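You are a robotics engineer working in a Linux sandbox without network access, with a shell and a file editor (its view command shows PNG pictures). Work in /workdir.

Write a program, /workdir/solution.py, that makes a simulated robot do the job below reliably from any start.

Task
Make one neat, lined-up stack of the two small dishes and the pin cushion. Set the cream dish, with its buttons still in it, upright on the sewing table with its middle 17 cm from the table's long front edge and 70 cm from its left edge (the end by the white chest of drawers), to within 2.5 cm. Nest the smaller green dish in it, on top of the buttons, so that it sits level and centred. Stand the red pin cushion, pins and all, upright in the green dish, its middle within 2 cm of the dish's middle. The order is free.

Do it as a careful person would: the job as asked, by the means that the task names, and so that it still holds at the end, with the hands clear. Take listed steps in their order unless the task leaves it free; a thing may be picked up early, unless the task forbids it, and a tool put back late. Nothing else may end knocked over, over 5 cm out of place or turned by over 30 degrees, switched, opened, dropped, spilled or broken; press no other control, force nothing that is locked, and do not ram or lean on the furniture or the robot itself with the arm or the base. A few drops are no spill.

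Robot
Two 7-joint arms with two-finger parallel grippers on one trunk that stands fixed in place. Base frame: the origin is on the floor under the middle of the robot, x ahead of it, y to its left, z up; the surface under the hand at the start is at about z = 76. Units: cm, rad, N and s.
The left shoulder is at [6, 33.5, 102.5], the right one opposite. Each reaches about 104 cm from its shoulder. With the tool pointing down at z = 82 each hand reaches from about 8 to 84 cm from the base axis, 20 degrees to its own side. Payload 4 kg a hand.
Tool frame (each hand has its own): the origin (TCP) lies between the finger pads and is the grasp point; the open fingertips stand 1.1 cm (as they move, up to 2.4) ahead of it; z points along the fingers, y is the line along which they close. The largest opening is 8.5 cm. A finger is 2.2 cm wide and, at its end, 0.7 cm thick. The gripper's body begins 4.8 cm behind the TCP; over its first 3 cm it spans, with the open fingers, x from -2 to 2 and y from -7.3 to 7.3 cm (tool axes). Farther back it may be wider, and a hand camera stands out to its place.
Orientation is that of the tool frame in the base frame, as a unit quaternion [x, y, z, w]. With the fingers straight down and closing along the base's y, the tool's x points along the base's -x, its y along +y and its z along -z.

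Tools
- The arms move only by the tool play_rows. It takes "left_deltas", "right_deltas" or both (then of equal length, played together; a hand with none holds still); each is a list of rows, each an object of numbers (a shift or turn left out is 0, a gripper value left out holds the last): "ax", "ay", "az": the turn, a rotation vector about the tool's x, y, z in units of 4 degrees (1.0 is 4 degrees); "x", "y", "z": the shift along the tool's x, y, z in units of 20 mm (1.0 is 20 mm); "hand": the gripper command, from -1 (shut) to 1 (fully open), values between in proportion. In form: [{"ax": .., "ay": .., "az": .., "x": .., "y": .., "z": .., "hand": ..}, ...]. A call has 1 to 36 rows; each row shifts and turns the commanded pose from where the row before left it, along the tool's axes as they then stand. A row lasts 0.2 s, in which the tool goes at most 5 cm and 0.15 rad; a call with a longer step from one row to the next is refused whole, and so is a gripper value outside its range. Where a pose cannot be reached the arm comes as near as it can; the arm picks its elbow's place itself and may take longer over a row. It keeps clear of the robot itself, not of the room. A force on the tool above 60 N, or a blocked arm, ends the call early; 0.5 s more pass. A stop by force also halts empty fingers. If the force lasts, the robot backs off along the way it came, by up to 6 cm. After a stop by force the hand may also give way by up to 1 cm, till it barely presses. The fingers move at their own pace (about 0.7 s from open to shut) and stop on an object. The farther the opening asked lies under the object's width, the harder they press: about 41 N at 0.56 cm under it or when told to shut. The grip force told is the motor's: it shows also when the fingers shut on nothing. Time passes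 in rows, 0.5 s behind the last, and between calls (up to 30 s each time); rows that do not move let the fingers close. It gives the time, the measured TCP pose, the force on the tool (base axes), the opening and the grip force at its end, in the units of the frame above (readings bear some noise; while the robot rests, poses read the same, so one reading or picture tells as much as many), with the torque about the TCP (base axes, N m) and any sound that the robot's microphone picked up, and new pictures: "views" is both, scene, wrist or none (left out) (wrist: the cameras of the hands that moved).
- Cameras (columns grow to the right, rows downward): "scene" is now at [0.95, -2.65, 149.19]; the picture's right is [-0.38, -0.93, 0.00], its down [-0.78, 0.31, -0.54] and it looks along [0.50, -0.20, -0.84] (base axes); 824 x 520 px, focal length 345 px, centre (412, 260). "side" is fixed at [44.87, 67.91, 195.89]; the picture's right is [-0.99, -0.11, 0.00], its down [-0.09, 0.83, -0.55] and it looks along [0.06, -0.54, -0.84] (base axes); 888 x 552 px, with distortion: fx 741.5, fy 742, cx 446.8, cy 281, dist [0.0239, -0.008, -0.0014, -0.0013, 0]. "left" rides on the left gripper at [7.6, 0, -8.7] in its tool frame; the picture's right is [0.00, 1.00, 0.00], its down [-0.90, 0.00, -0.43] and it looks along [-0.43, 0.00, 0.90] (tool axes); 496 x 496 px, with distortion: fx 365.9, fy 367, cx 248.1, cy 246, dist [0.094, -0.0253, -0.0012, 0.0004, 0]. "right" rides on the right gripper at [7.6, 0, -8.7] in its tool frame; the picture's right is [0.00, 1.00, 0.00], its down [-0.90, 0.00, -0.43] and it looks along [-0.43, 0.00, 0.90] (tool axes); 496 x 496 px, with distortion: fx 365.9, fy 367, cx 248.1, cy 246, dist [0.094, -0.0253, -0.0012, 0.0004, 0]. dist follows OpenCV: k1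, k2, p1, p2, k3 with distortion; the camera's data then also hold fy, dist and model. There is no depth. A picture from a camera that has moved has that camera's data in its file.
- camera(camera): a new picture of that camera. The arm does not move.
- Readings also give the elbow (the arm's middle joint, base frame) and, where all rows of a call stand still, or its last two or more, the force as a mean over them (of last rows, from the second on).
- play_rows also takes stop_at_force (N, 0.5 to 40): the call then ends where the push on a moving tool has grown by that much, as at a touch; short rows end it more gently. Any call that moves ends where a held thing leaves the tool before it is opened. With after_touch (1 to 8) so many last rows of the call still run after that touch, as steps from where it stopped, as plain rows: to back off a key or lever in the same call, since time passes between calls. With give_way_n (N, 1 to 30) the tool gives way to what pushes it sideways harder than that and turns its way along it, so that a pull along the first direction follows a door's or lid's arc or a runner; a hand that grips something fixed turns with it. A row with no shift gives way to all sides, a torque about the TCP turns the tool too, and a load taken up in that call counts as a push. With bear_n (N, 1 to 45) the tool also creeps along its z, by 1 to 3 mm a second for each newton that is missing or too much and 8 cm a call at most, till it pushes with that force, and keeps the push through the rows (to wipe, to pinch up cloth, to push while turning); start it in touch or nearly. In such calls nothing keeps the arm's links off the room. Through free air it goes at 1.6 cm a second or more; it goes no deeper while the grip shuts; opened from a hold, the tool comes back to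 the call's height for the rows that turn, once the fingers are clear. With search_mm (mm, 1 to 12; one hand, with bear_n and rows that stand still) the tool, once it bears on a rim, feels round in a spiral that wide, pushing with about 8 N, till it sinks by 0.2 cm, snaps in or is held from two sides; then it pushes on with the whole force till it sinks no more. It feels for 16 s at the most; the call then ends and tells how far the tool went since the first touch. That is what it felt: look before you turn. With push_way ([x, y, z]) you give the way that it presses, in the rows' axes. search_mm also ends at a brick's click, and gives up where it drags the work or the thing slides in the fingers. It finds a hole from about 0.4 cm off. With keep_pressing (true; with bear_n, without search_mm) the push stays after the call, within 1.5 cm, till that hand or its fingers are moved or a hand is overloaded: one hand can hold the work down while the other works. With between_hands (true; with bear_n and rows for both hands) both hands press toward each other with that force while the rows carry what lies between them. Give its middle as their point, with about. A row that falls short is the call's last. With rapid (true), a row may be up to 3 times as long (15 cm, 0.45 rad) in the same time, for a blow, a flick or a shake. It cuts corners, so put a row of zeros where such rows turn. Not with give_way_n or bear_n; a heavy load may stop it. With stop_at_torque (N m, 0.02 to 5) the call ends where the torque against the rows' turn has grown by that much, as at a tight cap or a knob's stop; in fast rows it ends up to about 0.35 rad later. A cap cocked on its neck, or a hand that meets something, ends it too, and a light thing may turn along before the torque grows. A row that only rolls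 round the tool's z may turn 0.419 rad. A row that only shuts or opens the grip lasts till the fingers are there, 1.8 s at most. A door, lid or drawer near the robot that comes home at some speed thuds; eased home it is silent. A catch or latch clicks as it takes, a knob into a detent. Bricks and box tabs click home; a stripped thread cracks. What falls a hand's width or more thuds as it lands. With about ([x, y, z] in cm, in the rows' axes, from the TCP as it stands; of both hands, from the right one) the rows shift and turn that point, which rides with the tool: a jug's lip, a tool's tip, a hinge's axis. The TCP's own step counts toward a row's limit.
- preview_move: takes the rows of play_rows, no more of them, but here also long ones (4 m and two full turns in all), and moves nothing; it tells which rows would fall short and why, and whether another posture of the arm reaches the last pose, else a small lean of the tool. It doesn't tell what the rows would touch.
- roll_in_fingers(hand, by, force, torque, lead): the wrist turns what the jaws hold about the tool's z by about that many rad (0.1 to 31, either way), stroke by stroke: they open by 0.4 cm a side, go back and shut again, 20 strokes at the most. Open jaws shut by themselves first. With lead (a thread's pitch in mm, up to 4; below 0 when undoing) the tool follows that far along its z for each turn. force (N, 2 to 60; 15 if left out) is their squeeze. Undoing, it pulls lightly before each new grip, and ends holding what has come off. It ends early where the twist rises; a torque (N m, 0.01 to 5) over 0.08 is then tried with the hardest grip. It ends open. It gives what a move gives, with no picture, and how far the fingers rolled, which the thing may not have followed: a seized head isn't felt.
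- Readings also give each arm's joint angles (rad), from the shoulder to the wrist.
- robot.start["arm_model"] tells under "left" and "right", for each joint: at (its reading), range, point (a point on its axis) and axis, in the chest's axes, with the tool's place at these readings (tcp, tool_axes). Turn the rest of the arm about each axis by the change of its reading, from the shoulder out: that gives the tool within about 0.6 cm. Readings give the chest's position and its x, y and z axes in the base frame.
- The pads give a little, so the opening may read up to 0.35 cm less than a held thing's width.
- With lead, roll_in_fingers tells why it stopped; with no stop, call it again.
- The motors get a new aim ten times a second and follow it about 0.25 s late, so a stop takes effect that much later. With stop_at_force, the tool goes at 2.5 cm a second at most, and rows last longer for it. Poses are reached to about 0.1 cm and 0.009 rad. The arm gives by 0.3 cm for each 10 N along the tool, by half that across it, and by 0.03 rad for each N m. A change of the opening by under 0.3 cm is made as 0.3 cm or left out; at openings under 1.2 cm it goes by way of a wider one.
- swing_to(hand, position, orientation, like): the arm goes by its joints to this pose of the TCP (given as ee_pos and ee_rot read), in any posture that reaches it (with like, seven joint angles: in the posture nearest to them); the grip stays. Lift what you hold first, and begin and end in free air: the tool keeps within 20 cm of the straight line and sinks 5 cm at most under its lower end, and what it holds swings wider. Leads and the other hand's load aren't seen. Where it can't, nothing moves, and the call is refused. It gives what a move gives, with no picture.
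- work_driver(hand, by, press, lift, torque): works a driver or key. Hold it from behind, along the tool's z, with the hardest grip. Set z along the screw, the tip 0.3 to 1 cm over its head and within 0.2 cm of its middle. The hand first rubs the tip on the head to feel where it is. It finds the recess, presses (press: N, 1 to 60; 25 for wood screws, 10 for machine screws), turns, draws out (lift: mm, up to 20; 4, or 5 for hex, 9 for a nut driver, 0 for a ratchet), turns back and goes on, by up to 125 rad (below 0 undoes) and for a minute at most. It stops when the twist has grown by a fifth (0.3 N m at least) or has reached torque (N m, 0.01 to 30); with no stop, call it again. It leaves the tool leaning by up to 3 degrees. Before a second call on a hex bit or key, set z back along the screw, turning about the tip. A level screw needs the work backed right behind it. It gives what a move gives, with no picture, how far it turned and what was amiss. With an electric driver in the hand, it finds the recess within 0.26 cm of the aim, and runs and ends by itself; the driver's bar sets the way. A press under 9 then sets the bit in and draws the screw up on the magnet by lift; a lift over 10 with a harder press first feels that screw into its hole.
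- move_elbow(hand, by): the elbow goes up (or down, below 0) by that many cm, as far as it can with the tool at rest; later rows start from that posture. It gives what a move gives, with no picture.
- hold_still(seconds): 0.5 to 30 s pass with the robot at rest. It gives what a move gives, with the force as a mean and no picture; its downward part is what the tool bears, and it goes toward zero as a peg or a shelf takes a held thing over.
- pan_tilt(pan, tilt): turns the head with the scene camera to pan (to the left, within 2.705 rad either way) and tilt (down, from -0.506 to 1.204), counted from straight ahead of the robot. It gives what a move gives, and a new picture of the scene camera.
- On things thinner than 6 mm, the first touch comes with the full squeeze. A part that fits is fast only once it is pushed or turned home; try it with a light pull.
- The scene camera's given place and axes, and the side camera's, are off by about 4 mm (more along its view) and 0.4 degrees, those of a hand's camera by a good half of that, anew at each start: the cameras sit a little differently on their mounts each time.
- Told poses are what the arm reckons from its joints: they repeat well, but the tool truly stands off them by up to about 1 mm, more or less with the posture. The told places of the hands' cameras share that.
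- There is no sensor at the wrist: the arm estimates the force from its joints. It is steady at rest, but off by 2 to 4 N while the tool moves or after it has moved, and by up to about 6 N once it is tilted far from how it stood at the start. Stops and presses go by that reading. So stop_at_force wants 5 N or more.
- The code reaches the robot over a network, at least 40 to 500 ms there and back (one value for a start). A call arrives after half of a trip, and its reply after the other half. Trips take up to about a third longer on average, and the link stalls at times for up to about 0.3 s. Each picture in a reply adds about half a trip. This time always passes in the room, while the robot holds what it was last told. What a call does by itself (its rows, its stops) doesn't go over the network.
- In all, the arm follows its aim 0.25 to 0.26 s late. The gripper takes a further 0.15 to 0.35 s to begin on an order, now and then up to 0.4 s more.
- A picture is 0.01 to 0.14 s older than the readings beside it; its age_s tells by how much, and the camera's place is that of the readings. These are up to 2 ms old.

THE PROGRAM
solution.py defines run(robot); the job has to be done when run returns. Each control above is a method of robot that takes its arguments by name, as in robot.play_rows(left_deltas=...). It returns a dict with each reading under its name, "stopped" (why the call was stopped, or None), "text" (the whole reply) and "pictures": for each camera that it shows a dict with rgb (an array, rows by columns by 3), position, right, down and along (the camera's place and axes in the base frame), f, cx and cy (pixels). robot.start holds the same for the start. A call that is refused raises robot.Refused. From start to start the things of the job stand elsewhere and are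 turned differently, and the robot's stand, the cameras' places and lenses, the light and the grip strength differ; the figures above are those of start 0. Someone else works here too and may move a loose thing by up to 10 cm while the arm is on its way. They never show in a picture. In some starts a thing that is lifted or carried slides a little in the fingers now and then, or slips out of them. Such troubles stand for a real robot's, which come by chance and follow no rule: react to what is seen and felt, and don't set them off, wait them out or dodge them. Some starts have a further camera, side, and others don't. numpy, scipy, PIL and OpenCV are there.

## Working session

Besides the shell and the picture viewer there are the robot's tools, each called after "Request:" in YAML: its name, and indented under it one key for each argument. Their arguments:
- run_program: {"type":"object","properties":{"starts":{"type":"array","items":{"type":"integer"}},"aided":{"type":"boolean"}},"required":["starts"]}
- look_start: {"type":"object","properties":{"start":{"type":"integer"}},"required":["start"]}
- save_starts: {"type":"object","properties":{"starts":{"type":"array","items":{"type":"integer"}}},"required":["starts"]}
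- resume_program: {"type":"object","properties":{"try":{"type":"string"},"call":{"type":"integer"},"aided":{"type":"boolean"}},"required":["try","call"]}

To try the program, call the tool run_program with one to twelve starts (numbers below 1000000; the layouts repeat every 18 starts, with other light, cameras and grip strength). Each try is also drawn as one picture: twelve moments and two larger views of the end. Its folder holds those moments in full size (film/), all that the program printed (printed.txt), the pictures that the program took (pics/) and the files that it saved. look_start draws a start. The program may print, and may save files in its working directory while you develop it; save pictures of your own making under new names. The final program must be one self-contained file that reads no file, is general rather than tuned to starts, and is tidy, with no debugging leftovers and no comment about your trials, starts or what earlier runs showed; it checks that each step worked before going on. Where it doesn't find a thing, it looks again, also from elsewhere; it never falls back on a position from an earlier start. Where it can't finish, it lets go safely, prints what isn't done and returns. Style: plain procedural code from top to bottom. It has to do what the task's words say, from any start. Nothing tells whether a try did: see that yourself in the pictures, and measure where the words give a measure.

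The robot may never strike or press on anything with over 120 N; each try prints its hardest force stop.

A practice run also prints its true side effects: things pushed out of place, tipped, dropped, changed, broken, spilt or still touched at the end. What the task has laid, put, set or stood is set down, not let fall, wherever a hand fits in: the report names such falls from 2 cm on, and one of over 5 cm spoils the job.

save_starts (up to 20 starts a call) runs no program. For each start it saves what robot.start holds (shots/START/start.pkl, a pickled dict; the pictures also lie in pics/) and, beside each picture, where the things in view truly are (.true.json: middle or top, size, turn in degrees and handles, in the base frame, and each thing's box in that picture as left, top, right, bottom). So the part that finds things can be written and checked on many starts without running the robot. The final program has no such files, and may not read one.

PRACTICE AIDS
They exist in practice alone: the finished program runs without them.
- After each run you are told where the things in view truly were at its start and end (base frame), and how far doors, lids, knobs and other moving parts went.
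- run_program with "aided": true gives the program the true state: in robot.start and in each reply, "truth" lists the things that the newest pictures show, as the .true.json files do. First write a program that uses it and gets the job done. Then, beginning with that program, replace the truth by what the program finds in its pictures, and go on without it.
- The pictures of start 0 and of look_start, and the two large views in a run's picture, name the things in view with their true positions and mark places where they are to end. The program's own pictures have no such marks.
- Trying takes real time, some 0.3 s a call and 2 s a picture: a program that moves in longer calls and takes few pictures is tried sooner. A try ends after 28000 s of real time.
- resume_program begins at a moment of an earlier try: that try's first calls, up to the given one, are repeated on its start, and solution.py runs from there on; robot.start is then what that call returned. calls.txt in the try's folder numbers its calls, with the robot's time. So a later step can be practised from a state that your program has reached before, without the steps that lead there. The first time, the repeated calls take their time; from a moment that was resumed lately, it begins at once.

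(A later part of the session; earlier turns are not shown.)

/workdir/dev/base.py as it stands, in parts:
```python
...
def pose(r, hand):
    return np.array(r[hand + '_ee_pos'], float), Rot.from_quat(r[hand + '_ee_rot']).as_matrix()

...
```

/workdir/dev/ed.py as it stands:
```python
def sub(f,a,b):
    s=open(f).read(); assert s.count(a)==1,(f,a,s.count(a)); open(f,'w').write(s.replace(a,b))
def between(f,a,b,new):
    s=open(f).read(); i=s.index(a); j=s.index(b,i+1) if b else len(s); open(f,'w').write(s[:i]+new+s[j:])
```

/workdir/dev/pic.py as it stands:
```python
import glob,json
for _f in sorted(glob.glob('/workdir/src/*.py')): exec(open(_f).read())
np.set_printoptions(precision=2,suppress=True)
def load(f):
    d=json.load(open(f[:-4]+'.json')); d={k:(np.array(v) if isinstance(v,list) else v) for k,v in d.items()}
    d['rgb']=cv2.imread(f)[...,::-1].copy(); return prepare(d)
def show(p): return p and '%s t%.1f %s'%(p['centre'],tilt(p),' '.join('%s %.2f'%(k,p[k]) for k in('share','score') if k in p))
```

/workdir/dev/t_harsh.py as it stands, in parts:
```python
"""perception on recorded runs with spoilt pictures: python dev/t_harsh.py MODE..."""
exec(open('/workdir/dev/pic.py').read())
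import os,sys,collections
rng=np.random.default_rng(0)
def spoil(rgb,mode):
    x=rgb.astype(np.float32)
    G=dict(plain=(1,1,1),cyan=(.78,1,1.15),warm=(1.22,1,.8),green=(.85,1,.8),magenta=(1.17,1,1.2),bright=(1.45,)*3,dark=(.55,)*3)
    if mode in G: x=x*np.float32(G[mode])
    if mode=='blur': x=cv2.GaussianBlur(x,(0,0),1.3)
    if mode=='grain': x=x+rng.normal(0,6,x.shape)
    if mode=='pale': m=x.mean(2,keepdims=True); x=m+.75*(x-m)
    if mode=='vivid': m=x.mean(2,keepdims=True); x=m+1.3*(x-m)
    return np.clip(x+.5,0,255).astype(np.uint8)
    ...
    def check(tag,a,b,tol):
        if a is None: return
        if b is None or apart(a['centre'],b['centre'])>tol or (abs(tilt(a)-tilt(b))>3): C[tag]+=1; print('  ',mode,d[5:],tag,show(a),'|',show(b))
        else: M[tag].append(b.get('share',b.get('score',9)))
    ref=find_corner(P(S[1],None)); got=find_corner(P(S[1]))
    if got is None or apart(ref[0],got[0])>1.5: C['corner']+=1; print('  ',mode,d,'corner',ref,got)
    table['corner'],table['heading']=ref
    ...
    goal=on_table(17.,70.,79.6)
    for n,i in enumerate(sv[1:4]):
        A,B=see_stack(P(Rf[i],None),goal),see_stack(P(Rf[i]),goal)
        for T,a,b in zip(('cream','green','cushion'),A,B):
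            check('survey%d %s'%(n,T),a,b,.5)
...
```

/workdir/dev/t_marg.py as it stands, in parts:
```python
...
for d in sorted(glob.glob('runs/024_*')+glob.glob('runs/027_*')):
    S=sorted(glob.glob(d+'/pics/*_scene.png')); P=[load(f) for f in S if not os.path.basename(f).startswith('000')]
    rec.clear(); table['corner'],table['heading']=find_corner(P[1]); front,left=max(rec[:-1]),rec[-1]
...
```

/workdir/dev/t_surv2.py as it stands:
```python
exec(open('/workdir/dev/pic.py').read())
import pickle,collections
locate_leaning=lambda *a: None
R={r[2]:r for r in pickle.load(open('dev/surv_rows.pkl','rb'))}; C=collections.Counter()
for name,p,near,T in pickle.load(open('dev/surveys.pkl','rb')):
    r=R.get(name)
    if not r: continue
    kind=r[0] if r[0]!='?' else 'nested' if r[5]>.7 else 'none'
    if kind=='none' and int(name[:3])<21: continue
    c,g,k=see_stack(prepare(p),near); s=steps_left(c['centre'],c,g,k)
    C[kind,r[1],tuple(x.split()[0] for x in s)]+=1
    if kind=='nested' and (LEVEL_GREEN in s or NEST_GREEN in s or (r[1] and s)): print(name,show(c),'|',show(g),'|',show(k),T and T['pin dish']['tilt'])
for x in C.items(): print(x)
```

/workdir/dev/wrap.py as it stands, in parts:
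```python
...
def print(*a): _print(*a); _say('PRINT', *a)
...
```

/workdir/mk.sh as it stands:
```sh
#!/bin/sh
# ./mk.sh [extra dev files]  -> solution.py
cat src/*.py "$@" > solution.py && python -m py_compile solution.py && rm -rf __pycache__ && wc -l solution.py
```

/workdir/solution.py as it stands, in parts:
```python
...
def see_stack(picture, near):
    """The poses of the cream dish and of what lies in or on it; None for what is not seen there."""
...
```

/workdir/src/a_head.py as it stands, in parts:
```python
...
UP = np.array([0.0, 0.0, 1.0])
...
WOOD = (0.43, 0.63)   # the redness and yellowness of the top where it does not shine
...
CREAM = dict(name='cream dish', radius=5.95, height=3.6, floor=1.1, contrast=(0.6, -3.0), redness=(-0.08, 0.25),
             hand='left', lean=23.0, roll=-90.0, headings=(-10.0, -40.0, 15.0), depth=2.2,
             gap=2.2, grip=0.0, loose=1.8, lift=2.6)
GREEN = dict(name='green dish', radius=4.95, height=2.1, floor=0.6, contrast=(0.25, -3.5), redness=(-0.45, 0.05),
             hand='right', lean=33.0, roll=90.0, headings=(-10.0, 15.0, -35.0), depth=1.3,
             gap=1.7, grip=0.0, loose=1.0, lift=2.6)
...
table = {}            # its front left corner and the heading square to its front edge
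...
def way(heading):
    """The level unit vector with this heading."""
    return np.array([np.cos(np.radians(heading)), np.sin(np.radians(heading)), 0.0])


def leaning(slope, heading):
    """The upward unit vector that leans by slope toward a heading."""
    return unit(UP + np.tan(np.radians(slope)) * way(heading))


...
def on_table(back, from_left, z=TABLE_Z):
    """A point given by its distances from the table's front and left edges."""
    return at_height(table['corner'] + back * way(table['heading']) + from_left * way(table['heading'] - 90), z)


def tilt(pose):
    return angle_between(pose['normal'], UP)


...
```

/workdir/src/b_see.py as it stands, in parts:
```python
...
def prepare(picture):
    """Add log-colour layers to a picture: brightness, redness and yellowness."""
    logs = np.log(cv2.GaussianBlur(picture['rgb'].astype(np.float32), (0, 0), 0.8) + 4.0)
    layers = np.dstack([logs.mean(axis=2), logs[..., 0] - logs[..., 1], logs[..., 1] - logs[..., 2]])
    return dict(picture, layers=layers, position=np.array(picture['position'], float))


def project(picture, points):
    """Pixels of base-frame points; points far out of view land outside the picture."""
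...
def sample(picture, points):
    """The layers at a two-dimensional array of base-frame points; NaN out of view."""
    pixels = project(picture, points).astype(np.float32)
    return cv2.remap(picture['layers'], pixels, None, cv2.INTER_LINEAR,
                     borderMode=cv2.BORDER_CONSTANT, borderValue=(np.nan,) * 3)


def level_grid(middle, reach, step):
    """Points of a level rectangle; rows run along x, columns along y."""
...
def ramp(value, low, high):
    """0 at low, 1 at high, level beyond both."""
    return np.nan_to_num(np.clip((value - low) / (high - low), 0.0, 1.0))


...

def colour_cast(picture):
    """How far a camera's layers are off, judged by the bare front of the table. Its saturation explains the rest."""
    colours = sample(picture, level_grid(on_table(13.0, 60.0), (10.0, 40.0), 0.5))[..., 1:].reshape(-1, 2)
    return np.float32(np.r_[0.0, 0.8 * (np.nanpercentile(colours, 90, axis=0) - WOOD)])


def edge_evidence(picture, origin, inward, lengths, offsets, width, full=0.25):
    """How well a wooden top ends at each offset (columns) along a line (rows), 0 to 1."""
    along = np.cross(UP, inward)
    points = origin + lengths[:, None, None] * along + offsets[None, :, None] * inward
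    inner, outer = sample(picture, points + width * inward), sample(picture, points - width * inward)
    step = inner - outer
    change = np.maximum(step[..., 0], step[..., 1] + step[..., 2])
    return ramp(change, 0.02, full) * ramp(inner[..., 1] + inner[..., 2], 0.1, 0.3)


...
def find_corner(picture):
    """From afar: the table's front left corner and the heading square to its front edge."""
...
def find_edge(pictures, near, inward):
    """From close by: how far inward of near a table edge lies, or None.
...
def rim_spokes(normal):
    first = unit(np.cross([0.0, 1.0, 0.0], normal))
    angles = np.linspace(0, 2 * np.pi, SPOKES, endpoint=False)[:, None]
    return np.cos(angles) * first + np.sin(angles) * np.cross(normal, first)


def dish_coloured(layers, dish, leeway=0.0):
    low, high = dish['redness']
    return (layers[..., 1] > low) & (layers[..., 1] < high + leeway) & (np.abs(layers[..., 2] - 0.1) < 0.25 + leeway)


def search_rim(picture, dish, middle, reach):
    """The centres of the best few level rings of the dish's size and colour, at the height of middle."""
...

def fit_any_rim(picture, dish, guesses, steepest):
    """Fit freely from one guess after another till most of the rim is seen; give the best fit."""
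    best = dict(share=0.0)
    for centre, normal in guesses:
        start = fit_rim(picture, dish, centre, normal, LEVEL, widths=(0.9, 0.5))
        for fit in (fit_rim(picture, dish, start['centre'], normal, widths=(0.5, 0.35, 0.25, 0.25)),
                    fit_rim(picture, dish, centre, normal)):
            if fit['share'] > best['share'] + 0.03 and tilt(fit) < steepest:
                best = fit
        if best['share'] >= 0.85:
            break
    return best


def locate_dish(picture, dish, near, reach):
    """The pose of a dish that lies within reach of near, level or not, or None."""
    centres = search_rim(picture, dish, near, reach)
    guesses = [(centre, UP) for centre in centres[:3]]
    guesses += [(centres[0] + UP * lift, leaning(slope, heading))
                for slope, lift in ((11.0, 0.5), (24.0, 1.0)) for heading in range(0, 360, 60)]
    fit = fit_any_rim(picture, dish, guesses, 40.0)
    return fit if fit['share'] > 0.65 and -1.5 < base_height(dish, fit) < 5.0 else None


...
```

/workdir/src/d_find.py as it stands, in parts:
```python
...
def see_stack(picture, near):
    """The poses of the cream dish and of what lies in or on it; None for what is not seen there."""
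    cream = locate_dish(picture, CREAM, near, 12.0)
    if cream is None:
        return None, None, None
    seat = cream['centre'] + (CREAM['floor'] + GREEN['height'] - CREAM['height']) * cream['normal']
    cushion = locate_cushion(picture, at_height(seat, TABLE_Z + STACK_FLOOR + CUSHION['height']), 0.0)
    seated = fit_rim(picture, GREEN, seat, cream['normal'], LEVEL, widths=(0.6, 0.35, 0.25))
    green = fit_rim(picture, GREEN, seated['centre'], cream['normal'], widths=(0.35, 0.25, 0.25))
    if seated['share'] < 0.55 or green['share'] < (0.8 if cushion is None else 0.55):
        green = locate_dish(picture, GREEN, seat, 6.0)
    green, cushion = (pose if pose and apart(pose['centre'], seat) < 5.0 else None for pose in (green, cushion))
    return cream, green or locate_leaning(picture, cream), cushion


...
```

```bash
cd /workdir; cat > dev/t_x.py <<'E'
exec(open('/workdir/dev/pic.py').read())
import os
ims=[]
for row,d in enumerate(['runs/030_start55','runs/030_start62']):
    S=[f for f in sorted(glob.glob(d+'/pics/*_scene.png')) if not os.path.basename(f).startswith('000')]
    p=load(S[1]); q=prepare(dict(p,rgb=np.uint8(np.clip(p['rgb']*np.float32((.78,1,1.15)),0,255))))
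    offs=np.arange(14.,24.,.4); L=np.arange(-20.,50.,1.); print(offs)
    for pic in (p,q): print(edge_evidence(pic,UP*76,way(0.),L,offs,.2,.8).mean(0))
    im=p['rgb'][...,::-1].copy()
    for x in (16.6,21.):
        for px in project(p,np.array([[x,-20,76],[x,50,76.]])): cv2.circle(im,tuple(int(v) for v in px),2,(0,255,255),-1)
    ims.append(im)
cv2.imwrite('v/x.png',np.hstack(ims))
E
python dev/t_x.py
```

```text
[14.  14.4 14.8 15.2 15.6 16.  16.4 16.8 17.2 17.6 18.  18.4 18.8 19.2
 19.6 20.  20.4 20.8 21.2 21.6 22.  22.4 22.8 23.2 23.6]
[0.   0.   0.   0.   0.19 0.71 0.13 0.08 0.07 0.06 0.05 0.17 0.06 0.07
 0.1  0.33 0.25 0.94 0.21 0.01 0.01 0.01 0.01 0.02 0.02]
[0.   0.   0.   0.   0.04 0.66 0.13 0.06 0.05 0.05 0.04 0.13 0.06 0.07
 0.1  0.3  0.26 0.32 0.02 0.   0.   0.   0.   0.   0.  ]
[14.  14.4 14.8 15.2 15.6 16.  16.4 16.8 17.2 17.6 18.  18.4 18.8 19.2
 19.6 20.  20.4 20.8 21.2 21.6 22.  22.4 22.8 23.2 23.6]
[0.   0.   0.   0.   0.   0.   0.08 0.77 0.29 0.07 0.06 0.05 0.1  0.14
 0.07 0.06 0.06 0.29 0.27 0.92 0.6  0.03 0.01 0.01 0.01]
[0.   0.   0.   0.   0.   0.   0.   0.73 0.29 0.06 0.04 0.03 0.09 0.13
 0.07 0.05 0.05 0.3  0.28 0.7  0.24 0.02 0.   0.   0.  ]
```

View /workdir/v/x.png

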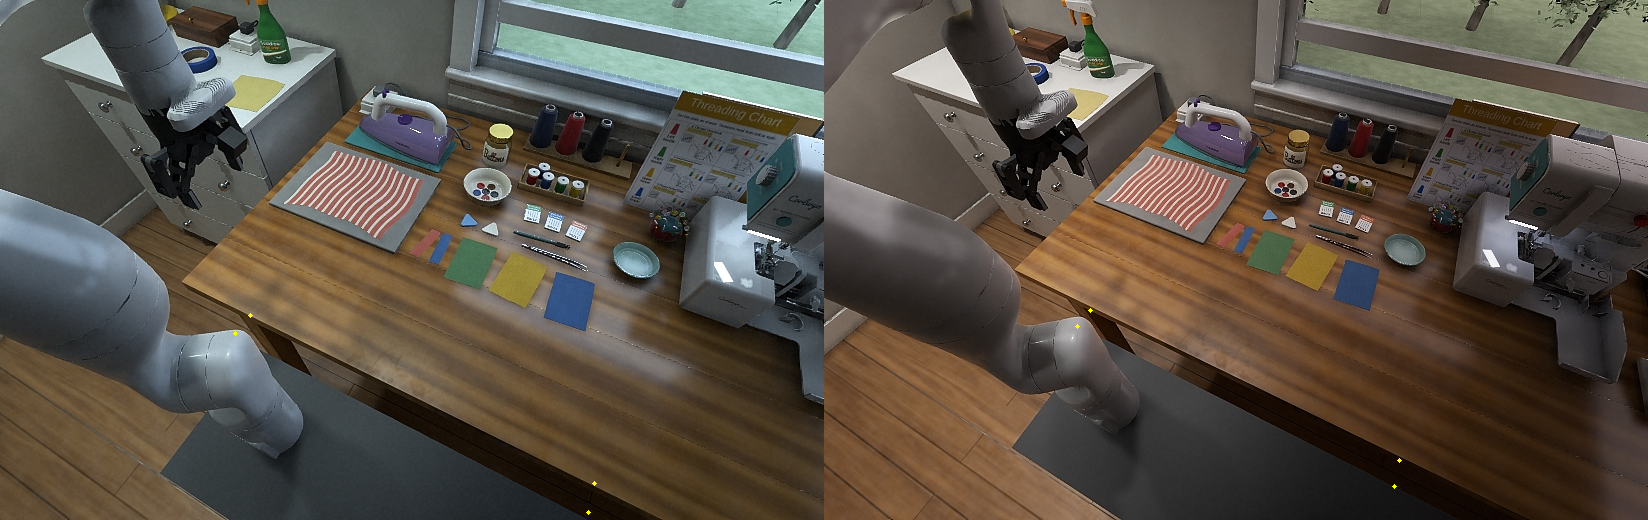

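```bash
cd /workdir; cat > dev/t_x.py <<'E'
exec(open('/workdir/dev/pic.py').read())
import os,sys
old=edge_evidence
def new(picture, origin, inward, lengths, offsets, width, full=0.25):
    along = np.cross(UP, inward)
    points = origin + lengths[:, None, None] * along + offsets[None, :, None] * inward
    outer, inner, top = (sample(picture, points + times * width * inward) for times in (-1, 1, 3))
    step = inner - outer
    change = np.maximum(step[..., 0], step[..., 1] + step[..., 2])
    return ramp(change, 0.02, full) * ramp(top[..., 1] + top[..., 2], 0.1, 0.3) * ramp(top[..., 0], 3.0, 3.5)
rec=[]; _bo=best_offset
def best_offset(e,o):
    r=_bo(e,o); s=e.mean(0); rec.append((r[1],s[np.abs(o-r[0])>1.5].max(),r[0])); return r
G=dict(plain=(1,1,1),cyan=(.78,1,1.15),dark=(.6,)*3)
runs=sorted(glob.glob('runs/024_*')+glob.glob('runs/027_*')+glob.glob('runs/03[01]_*'))
for mode in G:
  for name,edge_evidence in (('old',old),('new',new)):
    A=[]
    for d in runs:
        F=lambda c:[f for f in sorted(glob.glob(d+'/pics/*_%s.png'%c)) if not os.path.basename(f).startswith('000')]
        def P(f): p=load(f); return prepare(dict(p,rgb=np.uint8(np.clip(p['rgb']*np.float32(G[mode]),0,255))))
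        rec.clear(); r=find_corner(P(F('scene')[1])); front=max(rec[:-1]); left=rec[-1]
        if r is None: print(d,'none'); continue
        table['corner'],table['heading']=r; Lf=F('left'); mid=-table['corner']@way(table['heading']-90)
        c=colour_cast(P(Lf[2])); Q=lambda f:(lambda p:dict(p,layers=p['layers']-c))(P(f))
        a=find_edge([Q(f) for f in Lf[:2]],on_table(14.,0.),way(table['heading']-90)); ra=rec[-1]
        b=find_edge([Q(f) for f in Lf[2:4]],on_table(0.,mid),way(table['heading'])); rb=rec[-1]
        table['corner']=table['corner']+(a or 0)*way(table['heading']-90)+(b or 0)*way(table['heading'])
        g=on_table(17.,70.); err=[(g[0]-38+2.5)%5-2.5,(g[1]+2.5)%5-2.5]
        A.append([front[0],front[0]-front[1],left[0],left[0]-left[1],ra[0],ra[0]-ra[1],rb[0],rb[0]-rb[1],abs(a or 9),abs(b or 9),abs(err[0]),abs(err[1])])
    A=np.array(A); print(mode,name,'min strength/lead far front, far left, near left, near front',A[:,:8].min(0),'max corr, err',A[:,8:].max(0),flush=True)
E
python dev/t_x.py
```

```text
plain old min strength/lead far front, far left, near left, near front [0.86 0.16 0.97 0.33 0.91 0.89 0.97 0.43] max corr, err [2.1  1.24 0.41 0.59]
plain new min strength/lead far front, far left, near left, near front [0.86 0.6  0.97 0.3  0.91 0.89 0.8  0.43] max corr, err [2.1  1.24 0.41 0.59]
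cyan old min strength/lead far front, far left, near left, near front [0.68 0.03 0.89 0.48 0.92 0.89 0.16 0.03] max corr, err [2.09 9.   0.88 0.59]
cyan new min strength/lead far front, far left, near left, near front [0.41 0.34 0.93 0.61 0.88 0.86 0.75 0.42] max corr, err [2.15 1.24 0.41 0.59]
dark old min strength/lead far front, far left, near left, near front [0.81 0.19 0.97 0.35 0.91 0.89 0.97 0.46] max corr, err [2.1  1.23 0.41 0.59]
dark new min strength/lead far front, far left, near left, near front [0.81 0.71 0.97 0.35 0.91 0.89 0.35 0.31] max corr, err [2.1  9.   0.62 0.59]
```

```bash
cd /workdir; sed -i 's/ramp(top\[..., 0\], 3.0, 3.5)/ramp(top[..., 0], 2.6, 3.2)/; s/for name,edge_evidence in ((.old.,old),(.new.,new))/for name,edge_evidence in (("new",new),)/; s/dark=(.6,)\*3)/dark=(.6,)*3,bright=(1.4,)*3)/' dev/t_x.py; python dev/t_x.py
```

```text
plain new min strength/lead far front, far left, near left, near front [0.86 0.36 0.97 0.26 0.91 0.89 0.97 0.43] max corr, err [2.1  1.24 0.41 0.59]
cyan new min strength/lead far front, far left, near left, near front [0.41 0.22 0.93 0.58 0.88 0.86 0.98 0.42] max corr, err [2.15 1.24 0.41 0.59]
dark new min strength/lead far front, far left, near left, near front [0.81 0.66 0.97 0.32 0.91 0.89 0.71 0.46] max corr, err [2.1  1.23 0.41 0.59]
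bright new min strength/lead far front, far left, near left, near front [0.9  0.23 0.96 0.22 0.7  0.68 0.98 0.41] max corr, err [2.09 1.24 0.41 0.59]
```

```bash
cd /workdir; python - <<'E'
exec(open('dev/ed.py').read())
sub('src/b_see.py','''    """How well a wooden top ends at''','''    """How well a lit wooden top ends at''')
sub('src/b_see.py','''    inner, outer = sample(picture, points + width * inward), sample(picture, points - width * inward)
''','''    outer, inner, top = (sample(picture, points + times * width * inward) for times in (-1, 1, 3))
''')
sub('src/b_see.py','''ramp(change, 0.02, full) * ramp(inner[..., 1] + inner[..., 2], 0.1, 0.3)''','''ramp(change, 0.02, full) * ramp(top[..., 0], 2.6, 3.2) * ramp(top[..., 1] + top[..., 2], 0.1, 0.3)''')
between('src/b_see.py','def colour_cast','def edge_evidence','''def colour_cast(picture):
    """How far a camera's layers are off, judged by the bare front of the table.

    Only a part of the difference counts, since gloss and the camera's saturation change the wood's colour too.
    """
    colours = sample(picture, level_grid(on_table(13.0, 60.0), (10.0, 40.0), 0.5))[..., 1:].reshape(-1, 2)
    return np.float32(np.r_[0.0, (np.nanpercentile(colours, 90, axis=0) - WOOD) * (0.8, 0.5)])


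''')
sub('src/a_head.py','redness=(-0.45, 0.05)','redness=(-0.4, 0.0)')
sub('src/b_see.py','''def fit_any_rim(''','''def has_its_colour(picture, dish, pose):
    wall = pose['centre'] + (dish['radius'] - 0.5) * rim_spokes(pose['normal'])
    return dish_coloured(sample(picture, wall[None]), dish).mean() > 0.5


def fit_any_rim(''')
sub('src/b_see.py',"tilt(fit) < steepest:","tilt(fit) < steepest and has_its_colour(picture, dish, fit):")
E
./mk.sh; awk 'length>120' solution.py
cat > dev/t_x.py <<'E'
exec(open('/workdir/dev/pic.py').read())
import os
exec(open('dev/t_harsh.py').read().split('runs=')[0].split('import os,sys,collections')[1])
d='runs/031_start2073'
F=lambda c:[f for f in sorted(glob.glob(d+'/pics/*_%s.png'%c)) if not os.path.basename(f).startswith('000')]
table['corner'],table['heading']=find_corner(load(F('scene')[1])); Rf=F('right')
def P(f,c=0.): p=load(f); p=prepare(dict(p,rgb=spoil(p['rgb'],'cyan'))); return dict(p,layers=p['layers']-c)
c=colour_cast(P(Rf[0])); p=P(Rf[-1],c); goal=on_table(17.,70.,79.6)
print(c,search_rim(p,CREAM,goal,12.),[show(x) for x in see_stack(p,goal)])
for ce in search_rim(p,CREAM,goal,12.)[:3]: print(show(fit_any_rim(p,CREAM,[(ce,UP)],40.)) if fit_any_rim(p,CREAM,[(ce,UP)],40.)['share'] else 0)
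E
python dev/t_x.py
```

```text
1162 solution.py
[ 0.   -0.22 -0.07] [[ 49.26 -13.67  79.6 ]
 [ 63.01   7.58  79.6 ]
 [ 55.51 -16.17  79.6 ]
 [ 55.26 -12.42  79.6 ]
 [ 47.76  -5.42  79.6 ]
 [ 53.01  -3.17  79.6 ]] [None, None, None]
[ 49.13 -13.62  79.87] t1.3 share 0.42
[62.31  7.66 80.21] t2.1 share 0.44
0
```

```bash
cd /workdir; cat >> dev/t_x.py <<'E'
def parts(picture,dish,middle,reach):
    step, radius = 0.25, dish['radius']
    grid = level_grid(middle, np.add(reach, radius), step)
    layers = sample(picture, grid)
    shade = np.maximum(layers[..., :2], np.mean(dish['redness'])) @ dish['contrast'] - np.abs(layers[..., 2] - 0.1)
    return np.uint8(np.clip(np.nan_to_num(shade)*60+60,0,255)), np.uint8(dish_coloured(layers,dish))*255
q=load(Rf[-1]); q['layers']=q['layers']-colour_cast(load(Rf[0]))
print(search_rim(q,CREAM,goal,12.))
ims=[cv2.resize(cv2.cvtColor(x,cv2.COLOR_GRAY2BGR),(400,400)) for pic in (q,p) for x in parts(pic,CREAM,goal,12.)]
cv2.imwrite('v/x.png',np.hstack([cv2.resize(q['rgb'][...,::-1],(400,400))]+ims[:1]+ims[1:2]+ims[3:]))
pts=np.array([47.68,-5.33,80.11])+rim_spokes(UP)[:,None]*np.array([5.2,5.5])[None,:,None]
for pic in (q,p): print(np.nanpercentile(sample(pic,pts).reshape(-1,3),[10,50,90],axis=0))
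E
python dev/t_x.py | tail -12
```

```text
[[ 47.76  -5.42  79.6 ]
 [ 49.26 -13.67  79.6 ]
 [ 63.01   7.58  79.6 ]
 [ 56.01 -16.42  79.6 ]
 [ 52.76  -3.42  79.6 ]
 [ 55.51 -12.17  79.6 ]]
[[ 3.93 -0.05  0.04]
 [ 4.28  0.06  0.06]
 [ 4.57  0.16  0.15]]
[[ 3.9  -0.09 -0.03]
 [ 4.24  0.01 -0.01]
 [ 4.54  0.11  0.08]]
```

View /workdir/v/x.png

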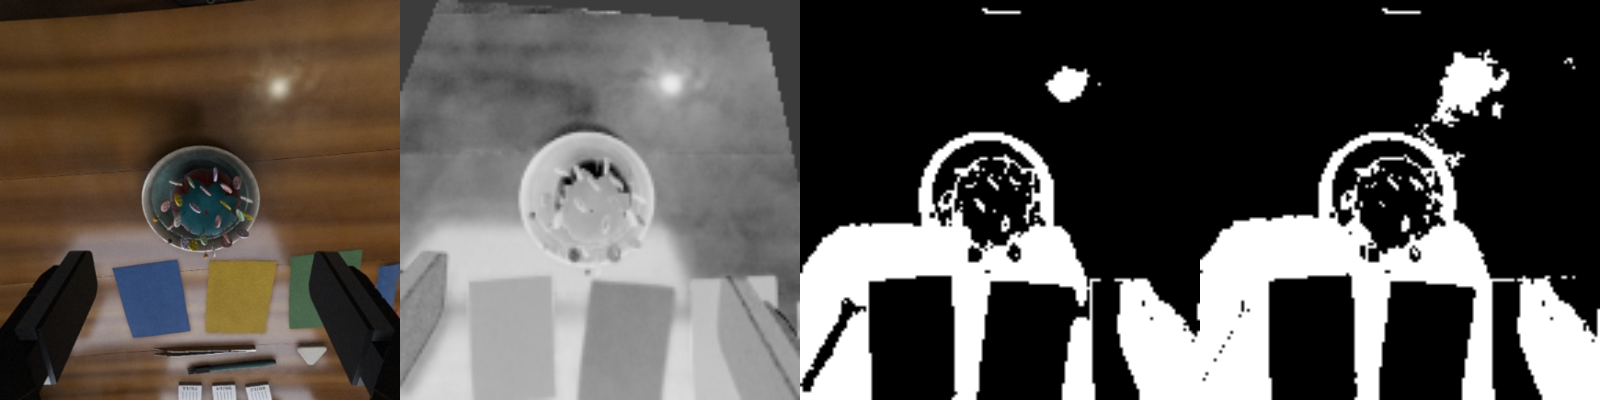

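```bash
cd /workdir; python - <<'E'
exec(open('dev/ed.py').read())
sub('src/b_see.py',"guesses = [(centre, UP) for centre in centres[:3]]","guesses = [(centre, UP) for centre in (*centres, near)]")
s=open('dev/t_harsh.py').read()
s=s.replace("        else: M[tag].append(b.get('share',b.get('score',9)))","        else:\n            M[tag].append(b.get('share',b.get('score',9)))\n            if 'colour' in b: M['COL '+tag].append(b['colour'])")
s=s.replace("rng=np.random.default_rng(0)","""rng=np.random.default_rng(0)
def has_its_colour(picture, dish, pose):
    wall = pose['centre'] + (dish['radius'] - 0.5) * rim_spokes(pose['normal'])
    pose['colour']=dish_coloured(sample(picture, wall[None]), dish).mean(); return pose['colour']>.5""")
s=s.replace("rng.normal(0,6,x.shape)","rng.normal(0,4,x.shape)").replace("m+1.3*(x-m)","m+1.2*(x-m)")
open('dev/t_harsh.py','w').write(s)
E
./mk.sh; (OMP_NUM_THREADS=1 python dev/t_harsh.py plain cyan warm vivid > v/h1.txt 2>&1 &  OMP_NUM_THREADS=1 python dev/t_harsh.py grain magenta bright green > v/h2.txt 2>&1; wait); cat v/h1.txt v/h2.txt | cut -c1-530 | head -70
```

```text
1162 solution.py
Still running in the background as job /tmp/bash_jobs.1000/a91d3987c1d7 (pid 9807).
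```

```bash
cd /workdir; cat v/h1.txt v/h2.txt | cut -c1-560 | head -70; python dev/t_surv2.py; cat dev/t_lean3.py | head -20
```

```text
plain 19 runs; failures {}
   min: glance cream 0.79; glance green 0.78; glance cushion 9.00; near cream 0.88; COL near cream 0.97; near green 0.71; COL near green 0.69; near cushion 0.52; survey0 cream 1.00; COL survey0 cream 1.00; survey1 cream 1.00; COL survey1 cream 1.00; survey1 green 1.00; survey2 cream 0.89; COL survey2 cream 0.90; survey2 green 0.82; survey2 cushion 0.38;
   cyan runs/030_start62 false green [36.12  3.69 81.05] t35.4 share 0.65
cyan 19 runs; failures {'false green': 1}
   min: glance cream 0.75; glance green 0.76; glance cushion 9.00; near cream 0.88; COL near cream 0.97; near green 0.71; COL near green 0.71; near cushion 0.52; survey0 cream 1.00; COL survey0 cream 1.00; survey1 cream 1.00; COL survey1 cream 1.00; survey1 green 1.00; survey2 cream 0.89; COL survey2 cream 0.89; survey2 green 0.82; survey2 cushion 0.34;
   warm runs/031_start66 false green [41.47 -6.2  82.86] t12.6 share 0.68
warm 19 runs; failures {'false green': 1}
   min: glance cream 0.78; glance green 0.81; glance cushion 9.00; near cream 0.88; COL near cream 0.97; near green 0.71; COL near green 0.68; near cushion 0.51; survey0 cream 1.00; COL survey0 cream 0.81; survey1 cream 1.00; COL survey1 cream 1.00; survey1 green 0.99; survey2 cream 0.89; COL survey2 cream 0.89; survey2 green 0.82; survey2 cushion 0.40;
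   vivid 030_start56 near green dish [ 82.32 -25.89  77.84] t1.6 share 0.82 | [ 82.78 -26.28  77.8 ] t1.7 share 0.78
vivid 19 runs; failures {'near green dish': 1}
   min: glance cream 0.82; glance green 0.79; glance cushion 9.00; near cream 0.88; COL near cream 0.97; near green 0.72; COL near green 0.71; near cushion 0.53; survey0 cream 1.00; COL survey0 cream 1.00; survey1 cream 1.00; COL survey1 cream 1.00; survey1 green 1.00; survey2 cream 0.89; COL survey2 cream 0.86; survey2 green 0.82; survey2 cushion 0.34;
grain 19 runs; failures {}
   min: glance cream 0.82; glance green 0.85; glance cushion 9.00; near cream 0.86; COL near cream 0.90; near green 0.71; COL near green 0.71; near cushion 0.48; survey0 cream 1.00; COL survey0 cream 1.00; survey1 cream 1.00; COL survey1 cream 1.00; survey1 green 0.90; survey2 cream 0.88; COL survey2 cream 0.90; survey2 green 0.68; survey2 cushion 0.37;
magenta 19 runs; failures {}
   min: glance cream 0.76; glance green 0.79; glance cushion 9.00; near cream 0.88; COL near cream 0.97; near green 0.69; COL near green 0.69; near cushion 0.51; survey0 cream 1.00; COL survey0 cream 1.00; survey1 cream 1.00; COL survey1 cream 1.00; survey1 green 0.99; survey2 cream 0.89; COL survey2 cream 0.88; survey2 green 0.81; survey2 cushion 0.41;
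bright 19 runs; failures {}
   min: glance cream 0.81; glance green 0.79; glance cushion 9.00; near cream 0.88; COL near cream 0.96; near green 0.69; COL near green 0.69; near cushion 0.52; survey0 cream 1.00; COL survey0 cream 1.00; survey1 cream 1.00; COL survey1 cream 1.00; survey1 green 1.00; survey2 cream 0.78; COL survey2 cream 0.90; survey2 green 0.82; survey2 cushion 0.38;
   green 031_start66 near green dish [ 72.58 -20.47  77.99] t1.0 share 0.86 | [ 73.   -20.59  77.73] t2.4 share 0.92
green 19 runs; failures {'near green dish': 1}
   min: glance cream 0.81; glance green 0.79; glance cushion 9.00; near cream 0.88; COL near cream 0.97; near green 0.71; COL near green 0.71; near cushion 0.51; survey0 cream 1.00; COL survey0 cream 1.00; survey1 cream 1.00; COL survey1 cream 1.00; survey1 green 1.00; survey2 cream 0.89; COL survey2 cream 0.90; survey2 green 0.82; survey2 cushion 0.34;
012_start5:140 [48.64  0.45 79.55] t1.1 share 0.92 | [49.1   0.4  78.58] t3.2 share 0.75 | [48.75  1.8  80.4 ] t36.0 score 0.47 0
013_start5:139 [48.61  0.86 79.61] t1.0 share 0.96 | [48.77  0.85 78.95] t0.7 share 0.78 | [48.12  1.36 80.4 ] t36.0 score 0.51 0
016_start0:140 [37.56 -0.11 79.77] t0.5 share 0.86 | [37.56 -0.3  79.12] t1.7 share 0.72 | [39.16 -1.36 80.4 ] t36.0 score 0.41 0
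017_start4:115 [37.87 -0.17 79.86] t0.6 share 1.00 | [37.82 -0.16 79.54] t3.9 share 1.00 | None 4
017_start4:155 [37.87 -0.18 79.84] t0.8 share 1.00 | [37.81 -0.18 79.51] t3.8 share 1.00 | None 4
017_start4:189 [37.88 -0.17 79.84] t0.9 share 1.00 | [37.84 -0.17 79.51] t3.8 share 1.00 | None 4
019_start4:144 [37.89 -0.17 79.82] t0.8 share 1.00 | [37.84 -0.17 79.5 ] t3.5 share 1.00 | None None
019_start4:151 [37.89 -0.14 79.82] t0.8 share 0.88 | [37.91 -0.02 79.35] t3.9 share 0.86 | None None
020_start4:13 [37.87 -0.14 79.86] t0.7 share 1.00 | [37.85 -0.15 79.49] t3.8 share 1.00 | None 4
023_start6:143 [48.2  -5.42 79.9 ] t0.7 share 0.81 | [48.34 -5.53 79.3 ] t1.2 share 0.74 | [49.95 -5.17 80.4 ] t36.0 score 0.32 0
023_start6:154 [48.22 -5.43 79.89] t0.8 share 0.82 | [48.36 -5.54 79.24] t1.8 share 0.74 | [49.97 -5.17 80.4 ] t36.0 score 0.32 0
023_start6:166 [48.23 -5.42 79.91] t0.7 share 0.83 | [48.36 -5.54 79.27] t1.4 share 0.76 | [49.98 -5.16 80.4 ] t36.0 score 0.32 0
023_start6:177 [48.23 -5.42 79.91] t1.1 share 0.83 | [48.36 -5.54 79.29] t1.4 share 0.74 | [49.98 -5.17 80.4 ] t36.0 score 0.32 0
023_start6:188 [48.2  -5.44 79.92] t0.9 share 0.83 | [48.34 -5.55 79.28] t1.6 share 0.75 | [49.95 -5.18 80.4 ] t36.0 score 0.32 0
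023_start6:199 [48.21 -5.42 79.89] t0.8 share 0.81 | [48.37 -5.54 79.2 ] t1.3 share 0.75 | [49.96 -5.16 80.4 ] t36.0 score 0.32 0
023_start6:210 [48.25 -5.43 79.87] t0.9 share 0.82 | [48.37 -5.54 79.27] t1.2 share 0.76 | [49.95 -5.17 80.4 ] t36.0 score 0.32 0
023_start6:221 [48.22 -5.42 79.91] t0.8 share 0.82 | [48.36 -5.54 79.26] t1.3 share 0.74 | [49.97 -5.16 80.4 ] t36.0 score 0.32 0
023_start6:233 [48.22 -5.43 79.92] t0.9 share 0.83 | [48.34 -5.53 79.29] t0.9 share 0.75 | [49.97 -5.17 80.4 ] t36.0 score 0.32 0
023_start6:244 [48.21 -5.43 79.9 ] t0.9 share 0.83 | [48.32 -5.55 79.31] t0.4 share 0.76 | [49.97 -5.18 80.4 ] t36.0 score 0.32 0
(('nested', False, ('stand',)), 118)
(('nested', True, ()), 75)
(('nested', True, ('stand',)), 13)
(('nested', False, ('level', 'stand')), 6)
(('none', False, ('nest', 'stand')), 57)
(('odd', False, ('level', 'nest', 'stand')), 1)
import glob,pickle
for _f in sorted(glob.glob('/workdir/src/*.py')): exec(open(_f).read())
for d,i in (('025_start13',5),('026_start5',5),('025_start13',6),('026_start5',6)):
    tag,r=pickle.load(open('runs/'+d+'/log.pkl','rb'))[1:][i]
    T={t['name']:t for t in r['truth']}
    c,g,k=see_stack(prepare(r['pictures']['right']),at_height(T['button dish']['centre'],79.6))
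    print(d,tag,T['pin dish']['tilt'],g and (round(tilt(g)),round(g['centre'][2]-c['centre'][2],2)),steps_left(c['centre'],c,g,k))
```

```bash
cd /workdir; python - <<'E'
exec(open('dev/ed.py').read())
sub('src/b_see.py',"return dish_coloured(sample(picture, wall[None]), dish).mean() > 0.5","return dish_coloured(sample(picture, wall[None]), dish, -0.05).mean() > 0.45")
sub('src/b_see.py',"def has_its_colour(picture, dish, pose):\n",'def has_its_colour(picture, dish, pose):\n    """Is the wall under this rim clearly of the dish\'s colour, but for what the fingers may hide?"""\n')
sub('src/b_see.py',"fit['share'] > 0.65 and -1.5","fit['share'] > 0.6 and -1.5")
sub('dev/t_harsh.py',"dish).mean(); return pose['colour']>.5","dish,-.05).mean(); return pose['colour']>.45")
E
./mk.sh; python dev/t_lean3.py;  (OMP_NUM_THREADS=1 python dev/t_harsh.py cyan warm > v/h1.txt 2>&1 &  OMP_NUM_THREADS=1 python dev/t_harsh.py plain pale > v/h2.txt 2>&1; wait); cat v/h1.txt v/h2.txt | cut -c1-530 | head -70
```

```text
1163 solution.py
025_start13 13 survey>look_down_at 44 (42, np.float64(0.31)) ['level the green dish', 'nest the green dish', 'stand the pin cushion']
026_start5 13 survey>look_down_at 38 (38, np.float64(0.04)) ['level the green dish', 'nest the green dish', 'stand the pin cushion']
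025_start13 22 survey>look_down_at 0 None ['nest the green dish', 'stand the pin cushion']
026_start5 24 survey>look_down_at 1 None ['nest the green dish', 'stand the pin cushion']
cyan 19 runs; failures {}
   min: glance cream 0.75; glance green 0.76; glance cushion 9.00; near cream 0.88; COL near cream 0.94; near green 0.71; COL near green 0.46; near cushion 0.52; survey0 cream 1.00; COL survey0 cream 1.00; survey1 cream 1.00; COL survey1 cream 1.00; survey1 green 1.00; survey2 cream 0.89; COL survey2 cream 0.86; survey2 green 0.82; survey2 cushion 0.34;
warm 19 runs; failures {}
   min: glance cream 0.78; glance green 0.81; glance cushion 9.00; near cream 0.88; COL near cream 0.51; near green 0.71; COL near green 0.67; near cushion 0.51; survey0 cream 1.00; COL survey0 cream 0.81; survey1 cream 1.00; COL survey1 cream 0.93; survey1 green 0.99; survey2 cream 0.89; COL survey2 cream 0.82; survey2 green 0.82; survey2 cushion 0.40;
plain 19 runs; failures {}
   min: glance cream 0.79; glance green 0.78; glance cushion 9.00; near cream 0.88; COL near cream 0.93; near green 0.71; COL near green 0.67; near cushion 0.52; survey0 cream 1.00; COL survey0 cream 1.00; survey1 cream 1.00; COL survey1 cream 1.00; survey1 green 1.00; survey2 cream 0.89; COL survey2 cream 0.89; survey2 green 0.82; survey2 cushion 0.38;
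   pale 030_start56 near green dish [ 82.32 -25.89  77.84] t1.6 share 0.82 | [ 82.74 -26.27  77.77] t1.2 share 0.72
   pale 030_start58 glance pin cushion [ 81.83 -24.04  78.25] t0.0  | None
   pale 031_start3074 near green dish [ 70.55 -27.4   78.21] t1.3 share 0.69 | None
   pale 031_start66 near green dish [ 72.4  -20.47  78.19] t0.9 share 1.00 | None
   pale 031_start66 near green dish [ 72.58 -20.47  77.99] t1.0 share 0.86 | None
   pale 031_start70 glance pin cushion [ 85.38 -22.61  78.25] t0.0  | None
pale 19 runs; failures {'near green dish': 4, 'glance pin cushion': 2}
   min: glance cream 0.78; glance green 0.75; glance cushion 9.00; near cream 0.88; COL near cream 0.88; near green 0.88; COL near green 0.46; near cushion 0.41; survey0 cream 1.00; COL survey0 cream 1.00; survey1 cream 1.00; COL survey1 cream 1.00; survey1 green 1.00; survey2 cream 0.89; COL survey2 cream 0.83; survey2 green 0.81; survey2 cushion 0.38;
```

```bash
cd /workdir; python - <<'E'
exec(open('dev/ed.py').read())
between('src/b_see.py','def has_its_colour','def fit_any_rim','''def wall_redness(picture, dish, pose):
    wall = pose['centre'] + (dish['radius'] - 0.5) * rim_spokes(pose['normal'])
    return float(np.nanmedian(sample(picture, wall[None])[..., 1]))


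''')
sub('src/b_see.py'," and has_its_colour(picture, dish, fit):",":")
sub('src/a_head.py','redness=(-0.4, 0.0)','redness=(-0.45, 0.05)')
sub('src/d_find.py','''        green = locate_dish(picture, GREEN, seat, 6.0)
''','''        green = locate_dish(picture, GREEN, seat, 6.0)
    if green and wall_redness(picture, GREEN, green) > wall_redness(picture, CREAM, cream) - 0.07:
        green = None  # a ring of shade in the cream dish
''')
s=open('dev/t_harsh.py').read()
i=s.index('def has_its_colour'); j=s.index('def spoil'); s=s[:i]+s[j:]
s=s.replace("        for T,a,b in zip(","        if B[1]: M['greener'].append(wall_redness(P(Rf[i]),CREAM,B[0])-wall_redness(P(Rf[i]),GREEN,B[1]))\n        for T,a,b in zip(")
s=s.replace("    for n,i in enumerate(sv[1:4]):","    p0=P(Rf[0]); cs=search_rim(p0,CREAM,goal,12.); M['-false cream'].append(-fit_any_rim(p0,CREAM,[(c,UP) for c in (*cs,goal)]+[(cs[0]+UP*l,leaning(sl,h)) for sl,l in ((11.,.5),(24.,1.)) for h in range(0,360,60)],40.)['share'])\n    for n,i in enumerate(sv[1:4]):")
open('dev/t_harsh.py','w').write(s)
E
./mk.sh; python dev/t_lean3.py
cat > dev/t_x.py <<'E'
exec(open('/workdir/dev/pic.py').read())
import pickle
locate_leaning=lambda *a: None
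R={r[2]:r for r in pickle.load(open('dev/surv_rows.pkl','rb'))}; D=[]
_w=wall_redness; rec=[]
def wall_redness(*a): rec.append(_w(*a)); return rec[-1]
for name,p,near,T in pickle.load(open('dev/surveys.pkl','rb')):
    r=R.get(name)
    if not r: continue
    rec.clear(); c,g,k=see_stack(prepare(p),near)
    if rec: D.append((round(rec[1]-rec[0],3),name,r[0],g is not None,k is not None))
D.sort(); print(len(D)); [print(x) for x in D[:14]]
E
(OMP_NUM_THREADS=1 python dev/t_harsh.py cyan warm > v/h1.txt 2>&1 &  (OMP_NUM_THREADS=1 python dev/t_x.py; OMP_NUM_THREADS=1 python dev/t_harsh.py plain pale) > v/h2.txt 2>&1; wait); cat v/h1.txt v/h2.txt | cut -c1-530 | head -70
```

```text
1164 solution.py
025_start13 13 survey>look_down_at 44 (42, np.float64(0.33)) ['level the green dish', 'nest the green dish', 'stand the pin cushion']
026_start5 13 survey>look_down_at 38 (38, np.float64(0.01)) ['level the green dish', 'nest the green dish', 'stand the pin cushion']
025_start13 22 survey>look_down_at 0 None ['nest the green dish', 'stand the pin cushion']
026_start5 24 survey>look_down_at 1 None ['nest the green dish', 'stand the pin cushion']
cyan 19 runs; failures {}
   min: glance cream 0.75; glance green 0.81; glance cushion 9.00; near cream 0.88; near green 0.76; near cushion 0.52; -false cream -0.51; survey0 cream 1.00; greener 0.17; survey1 cream 1.00; survey1 green 1.00; survey2 cream 0.89; survey2 green 0.82; survey2 cushion 0.34;
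warm 19 runs; failures {}
   min: glance cream 0.78; glance green 0.78; glance cushion 9.00; near cream 0.88; near green 0.74; near cushion 0.51; -false cream -0.49; survey0 cream 1.00; greener 0.19; survey1 cream 1.00; survey1 green 0.99; survey2 cream 0.89; survey2 green 0.82; survey2 cushion 0.40;
238
(-0.024, '025_start13:13', 'none', False, False)
(-0.017, '023_start13:255', 'none', False, False)
(-0.012, '023_start13:303', 'none', False, False)
(-0.012, '027_start43:066', '?', False, False)
(-0.009, '024_start30:067', '?', False, False)
(-0.008, '023_start13:137', 'none', False, False)
(-0.007, '027_start51:063', '?', False, False)
(0.007, '027_start45:064', '?', False, False)
(0.164, '013_start0:403', 'nested', True, True)
(0.182, '010_start15:141', 'nested', True, True)
(0.185, '012_start5:167', 'nested', True, True)
(0.189, '015_start20:137', 'nested', True, True)
(0.19, '017_start4:235', 'nested', True, True)
(0.19, '021_start26:140', 'nested', True, True)
plain 19 runs; failures {}
   min: glance cream 0.79; glance green 0.82; glance cushion 9.00; near cream 0.88; near green 0.72; near cushion 0.52; -false cream -0.51; survey0 cream 1.00; greener 0.18; survey1 cream 1.00; survey1 green 1.00; survey2 cream 0.89; survey2 green 0.82; survey2 cushion 0.38;
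   pale 030_start58 glance pin cushion [ 81.83 -24.04  78.25] t0.0  | None
   pale 031_start70 glance pin cushion [ 85.38 -22.61  78.25] t0.0  | None
pale 19 runs; failures {'glance pin cushion': 2}
   min: glance cream 0.78; glance green 0.75; glance cushion 9.00; near cream 0.88; near green 0.71; near cushion 0.41; -false cream -0.51; survey0 cream 1.00; greener 0.13; survey1 cream 1.00; survey1 green 1.00; survey2 cream 0.89; survey2 green 0.82; survey2 cushion 0.38;
```

```bash
cd /workdir; python - <<'E'
exec(open('dev/ed.py').read())
sub('src/b_see.py',"np.float32(np.r_[0.0, (np.nanpercentile(colours, 90, axis=0) - WOOD) * (0.8, 0.5)])","np.float32(np.r_[0.0, np.nan_to_num(np.nanpercentile(colours, 90, axis=0) - WOOD) * (0.8, 0.5)])")
E
./mk.sh; awk 'length>120' solution.py; cp solution.py dev/solution_032.py; diff dev/solution_030.py solution.py
```

```text
1164 solution.py
17a18
> WOOD = (0.43, 0.63)   # the redness and yellowness of the top where it does not shine
57a59
> casts = {}            # by camera, how far its layers are off
173a176,184
> def colour_cast(picture):
>     """How far a camera's layers are off, judged by the bare front of the table.
> 
>     Only a part of the difference counts, since gloss and the camera's saturation change the wood's colour too.
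>     """
>     colours = sample(picture, level_grid(on_table(13.0, 60.0), (10.0, 40.0), 0.5))[..., 1:].reshape(-1, 2)
>     return np.float32(np.r_[0.0, np.nan_to_num(np.nanpercentile(colours, 90, axis=0) - WOOD) * (0.8, 0.5)])
> 
> 
175c186
<     """How well a wooden top ends at each offset (columns) along a line (rows), 0 to 1."""
---
>     """How well a lit wooden top ends at each offset (columns) along a line (rows), 0 to 1."""
178c189
<     inner, outer = sample(picture, points + width * inward), sample(picture, points - width * inward)
---
>     outer, inner, top = (sample(picture, points + times * width * inward) for times in (-1, 1, 3))
181c192
<     return ramp(change, 0.02, full) * ramp(inner[..., 1] + inner[..., 2], 0.1, 0.3)
---
>     return ramp(change, 0.02, full) * ramp(top[..., 0], 2.6, 3.2) * ramp(top[..., 1] + top[..., 2], 0.1, 0.3)
296a308,312
> def wall_redness(picture, dish, pose):
>     wall = pose['centre'] + (dish['radius'] - 0.5) * rim_spokes(pose['normal'])
>     return float(np.nanmedian(sample(picture, wall[None])[..., 1]))
> 
> 
314c330
<     guesses = [(centre, UP) for centre in centres[:3]]
---
>     guesses = [(centre, UP) for centre in (*centres, near)]
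318c334
<     return fit if fit['share'] > 0.65 and -1.5 < base_height(dish, fit) < 5.0 else None
---
>     return fit if fit['share'] > 0.6 and -1.5 < base_height(dish, fit) < 5.0 else None
533c549,553
<     return prepare(robot.camera(camera=camera)['pictures'][camera])
---
>     """Take a picture. Once the table is found, each camera's first picture of it sets its white balance."""
>     picture = prepare(robot.camera(camera=camera)['pictures'][camera])
>     if table and camera not in casts:
>         casts[camera] = colour_cast(picture)
>     return dict(picture, layers=picture['layers'] - casts.get(camera, 0.0))
580d599
<     refine_edge(robot, on_table(14.0, 0.0), rightward, [on_table(14.0, along) for along in (4.0, 12.0)])
583a603
>     refine_edge(robot, on_table(14.0, 0.0), rightward, [on_table(14.0, along) for along in (12.0, 4.0)])
637a658,659
>     if green and wall_redness(picture, GREEN, green) > wall_redness(picture, CREAM, cream) - 0.07:
>         green = None  # a ring of shade in the cream dish
```

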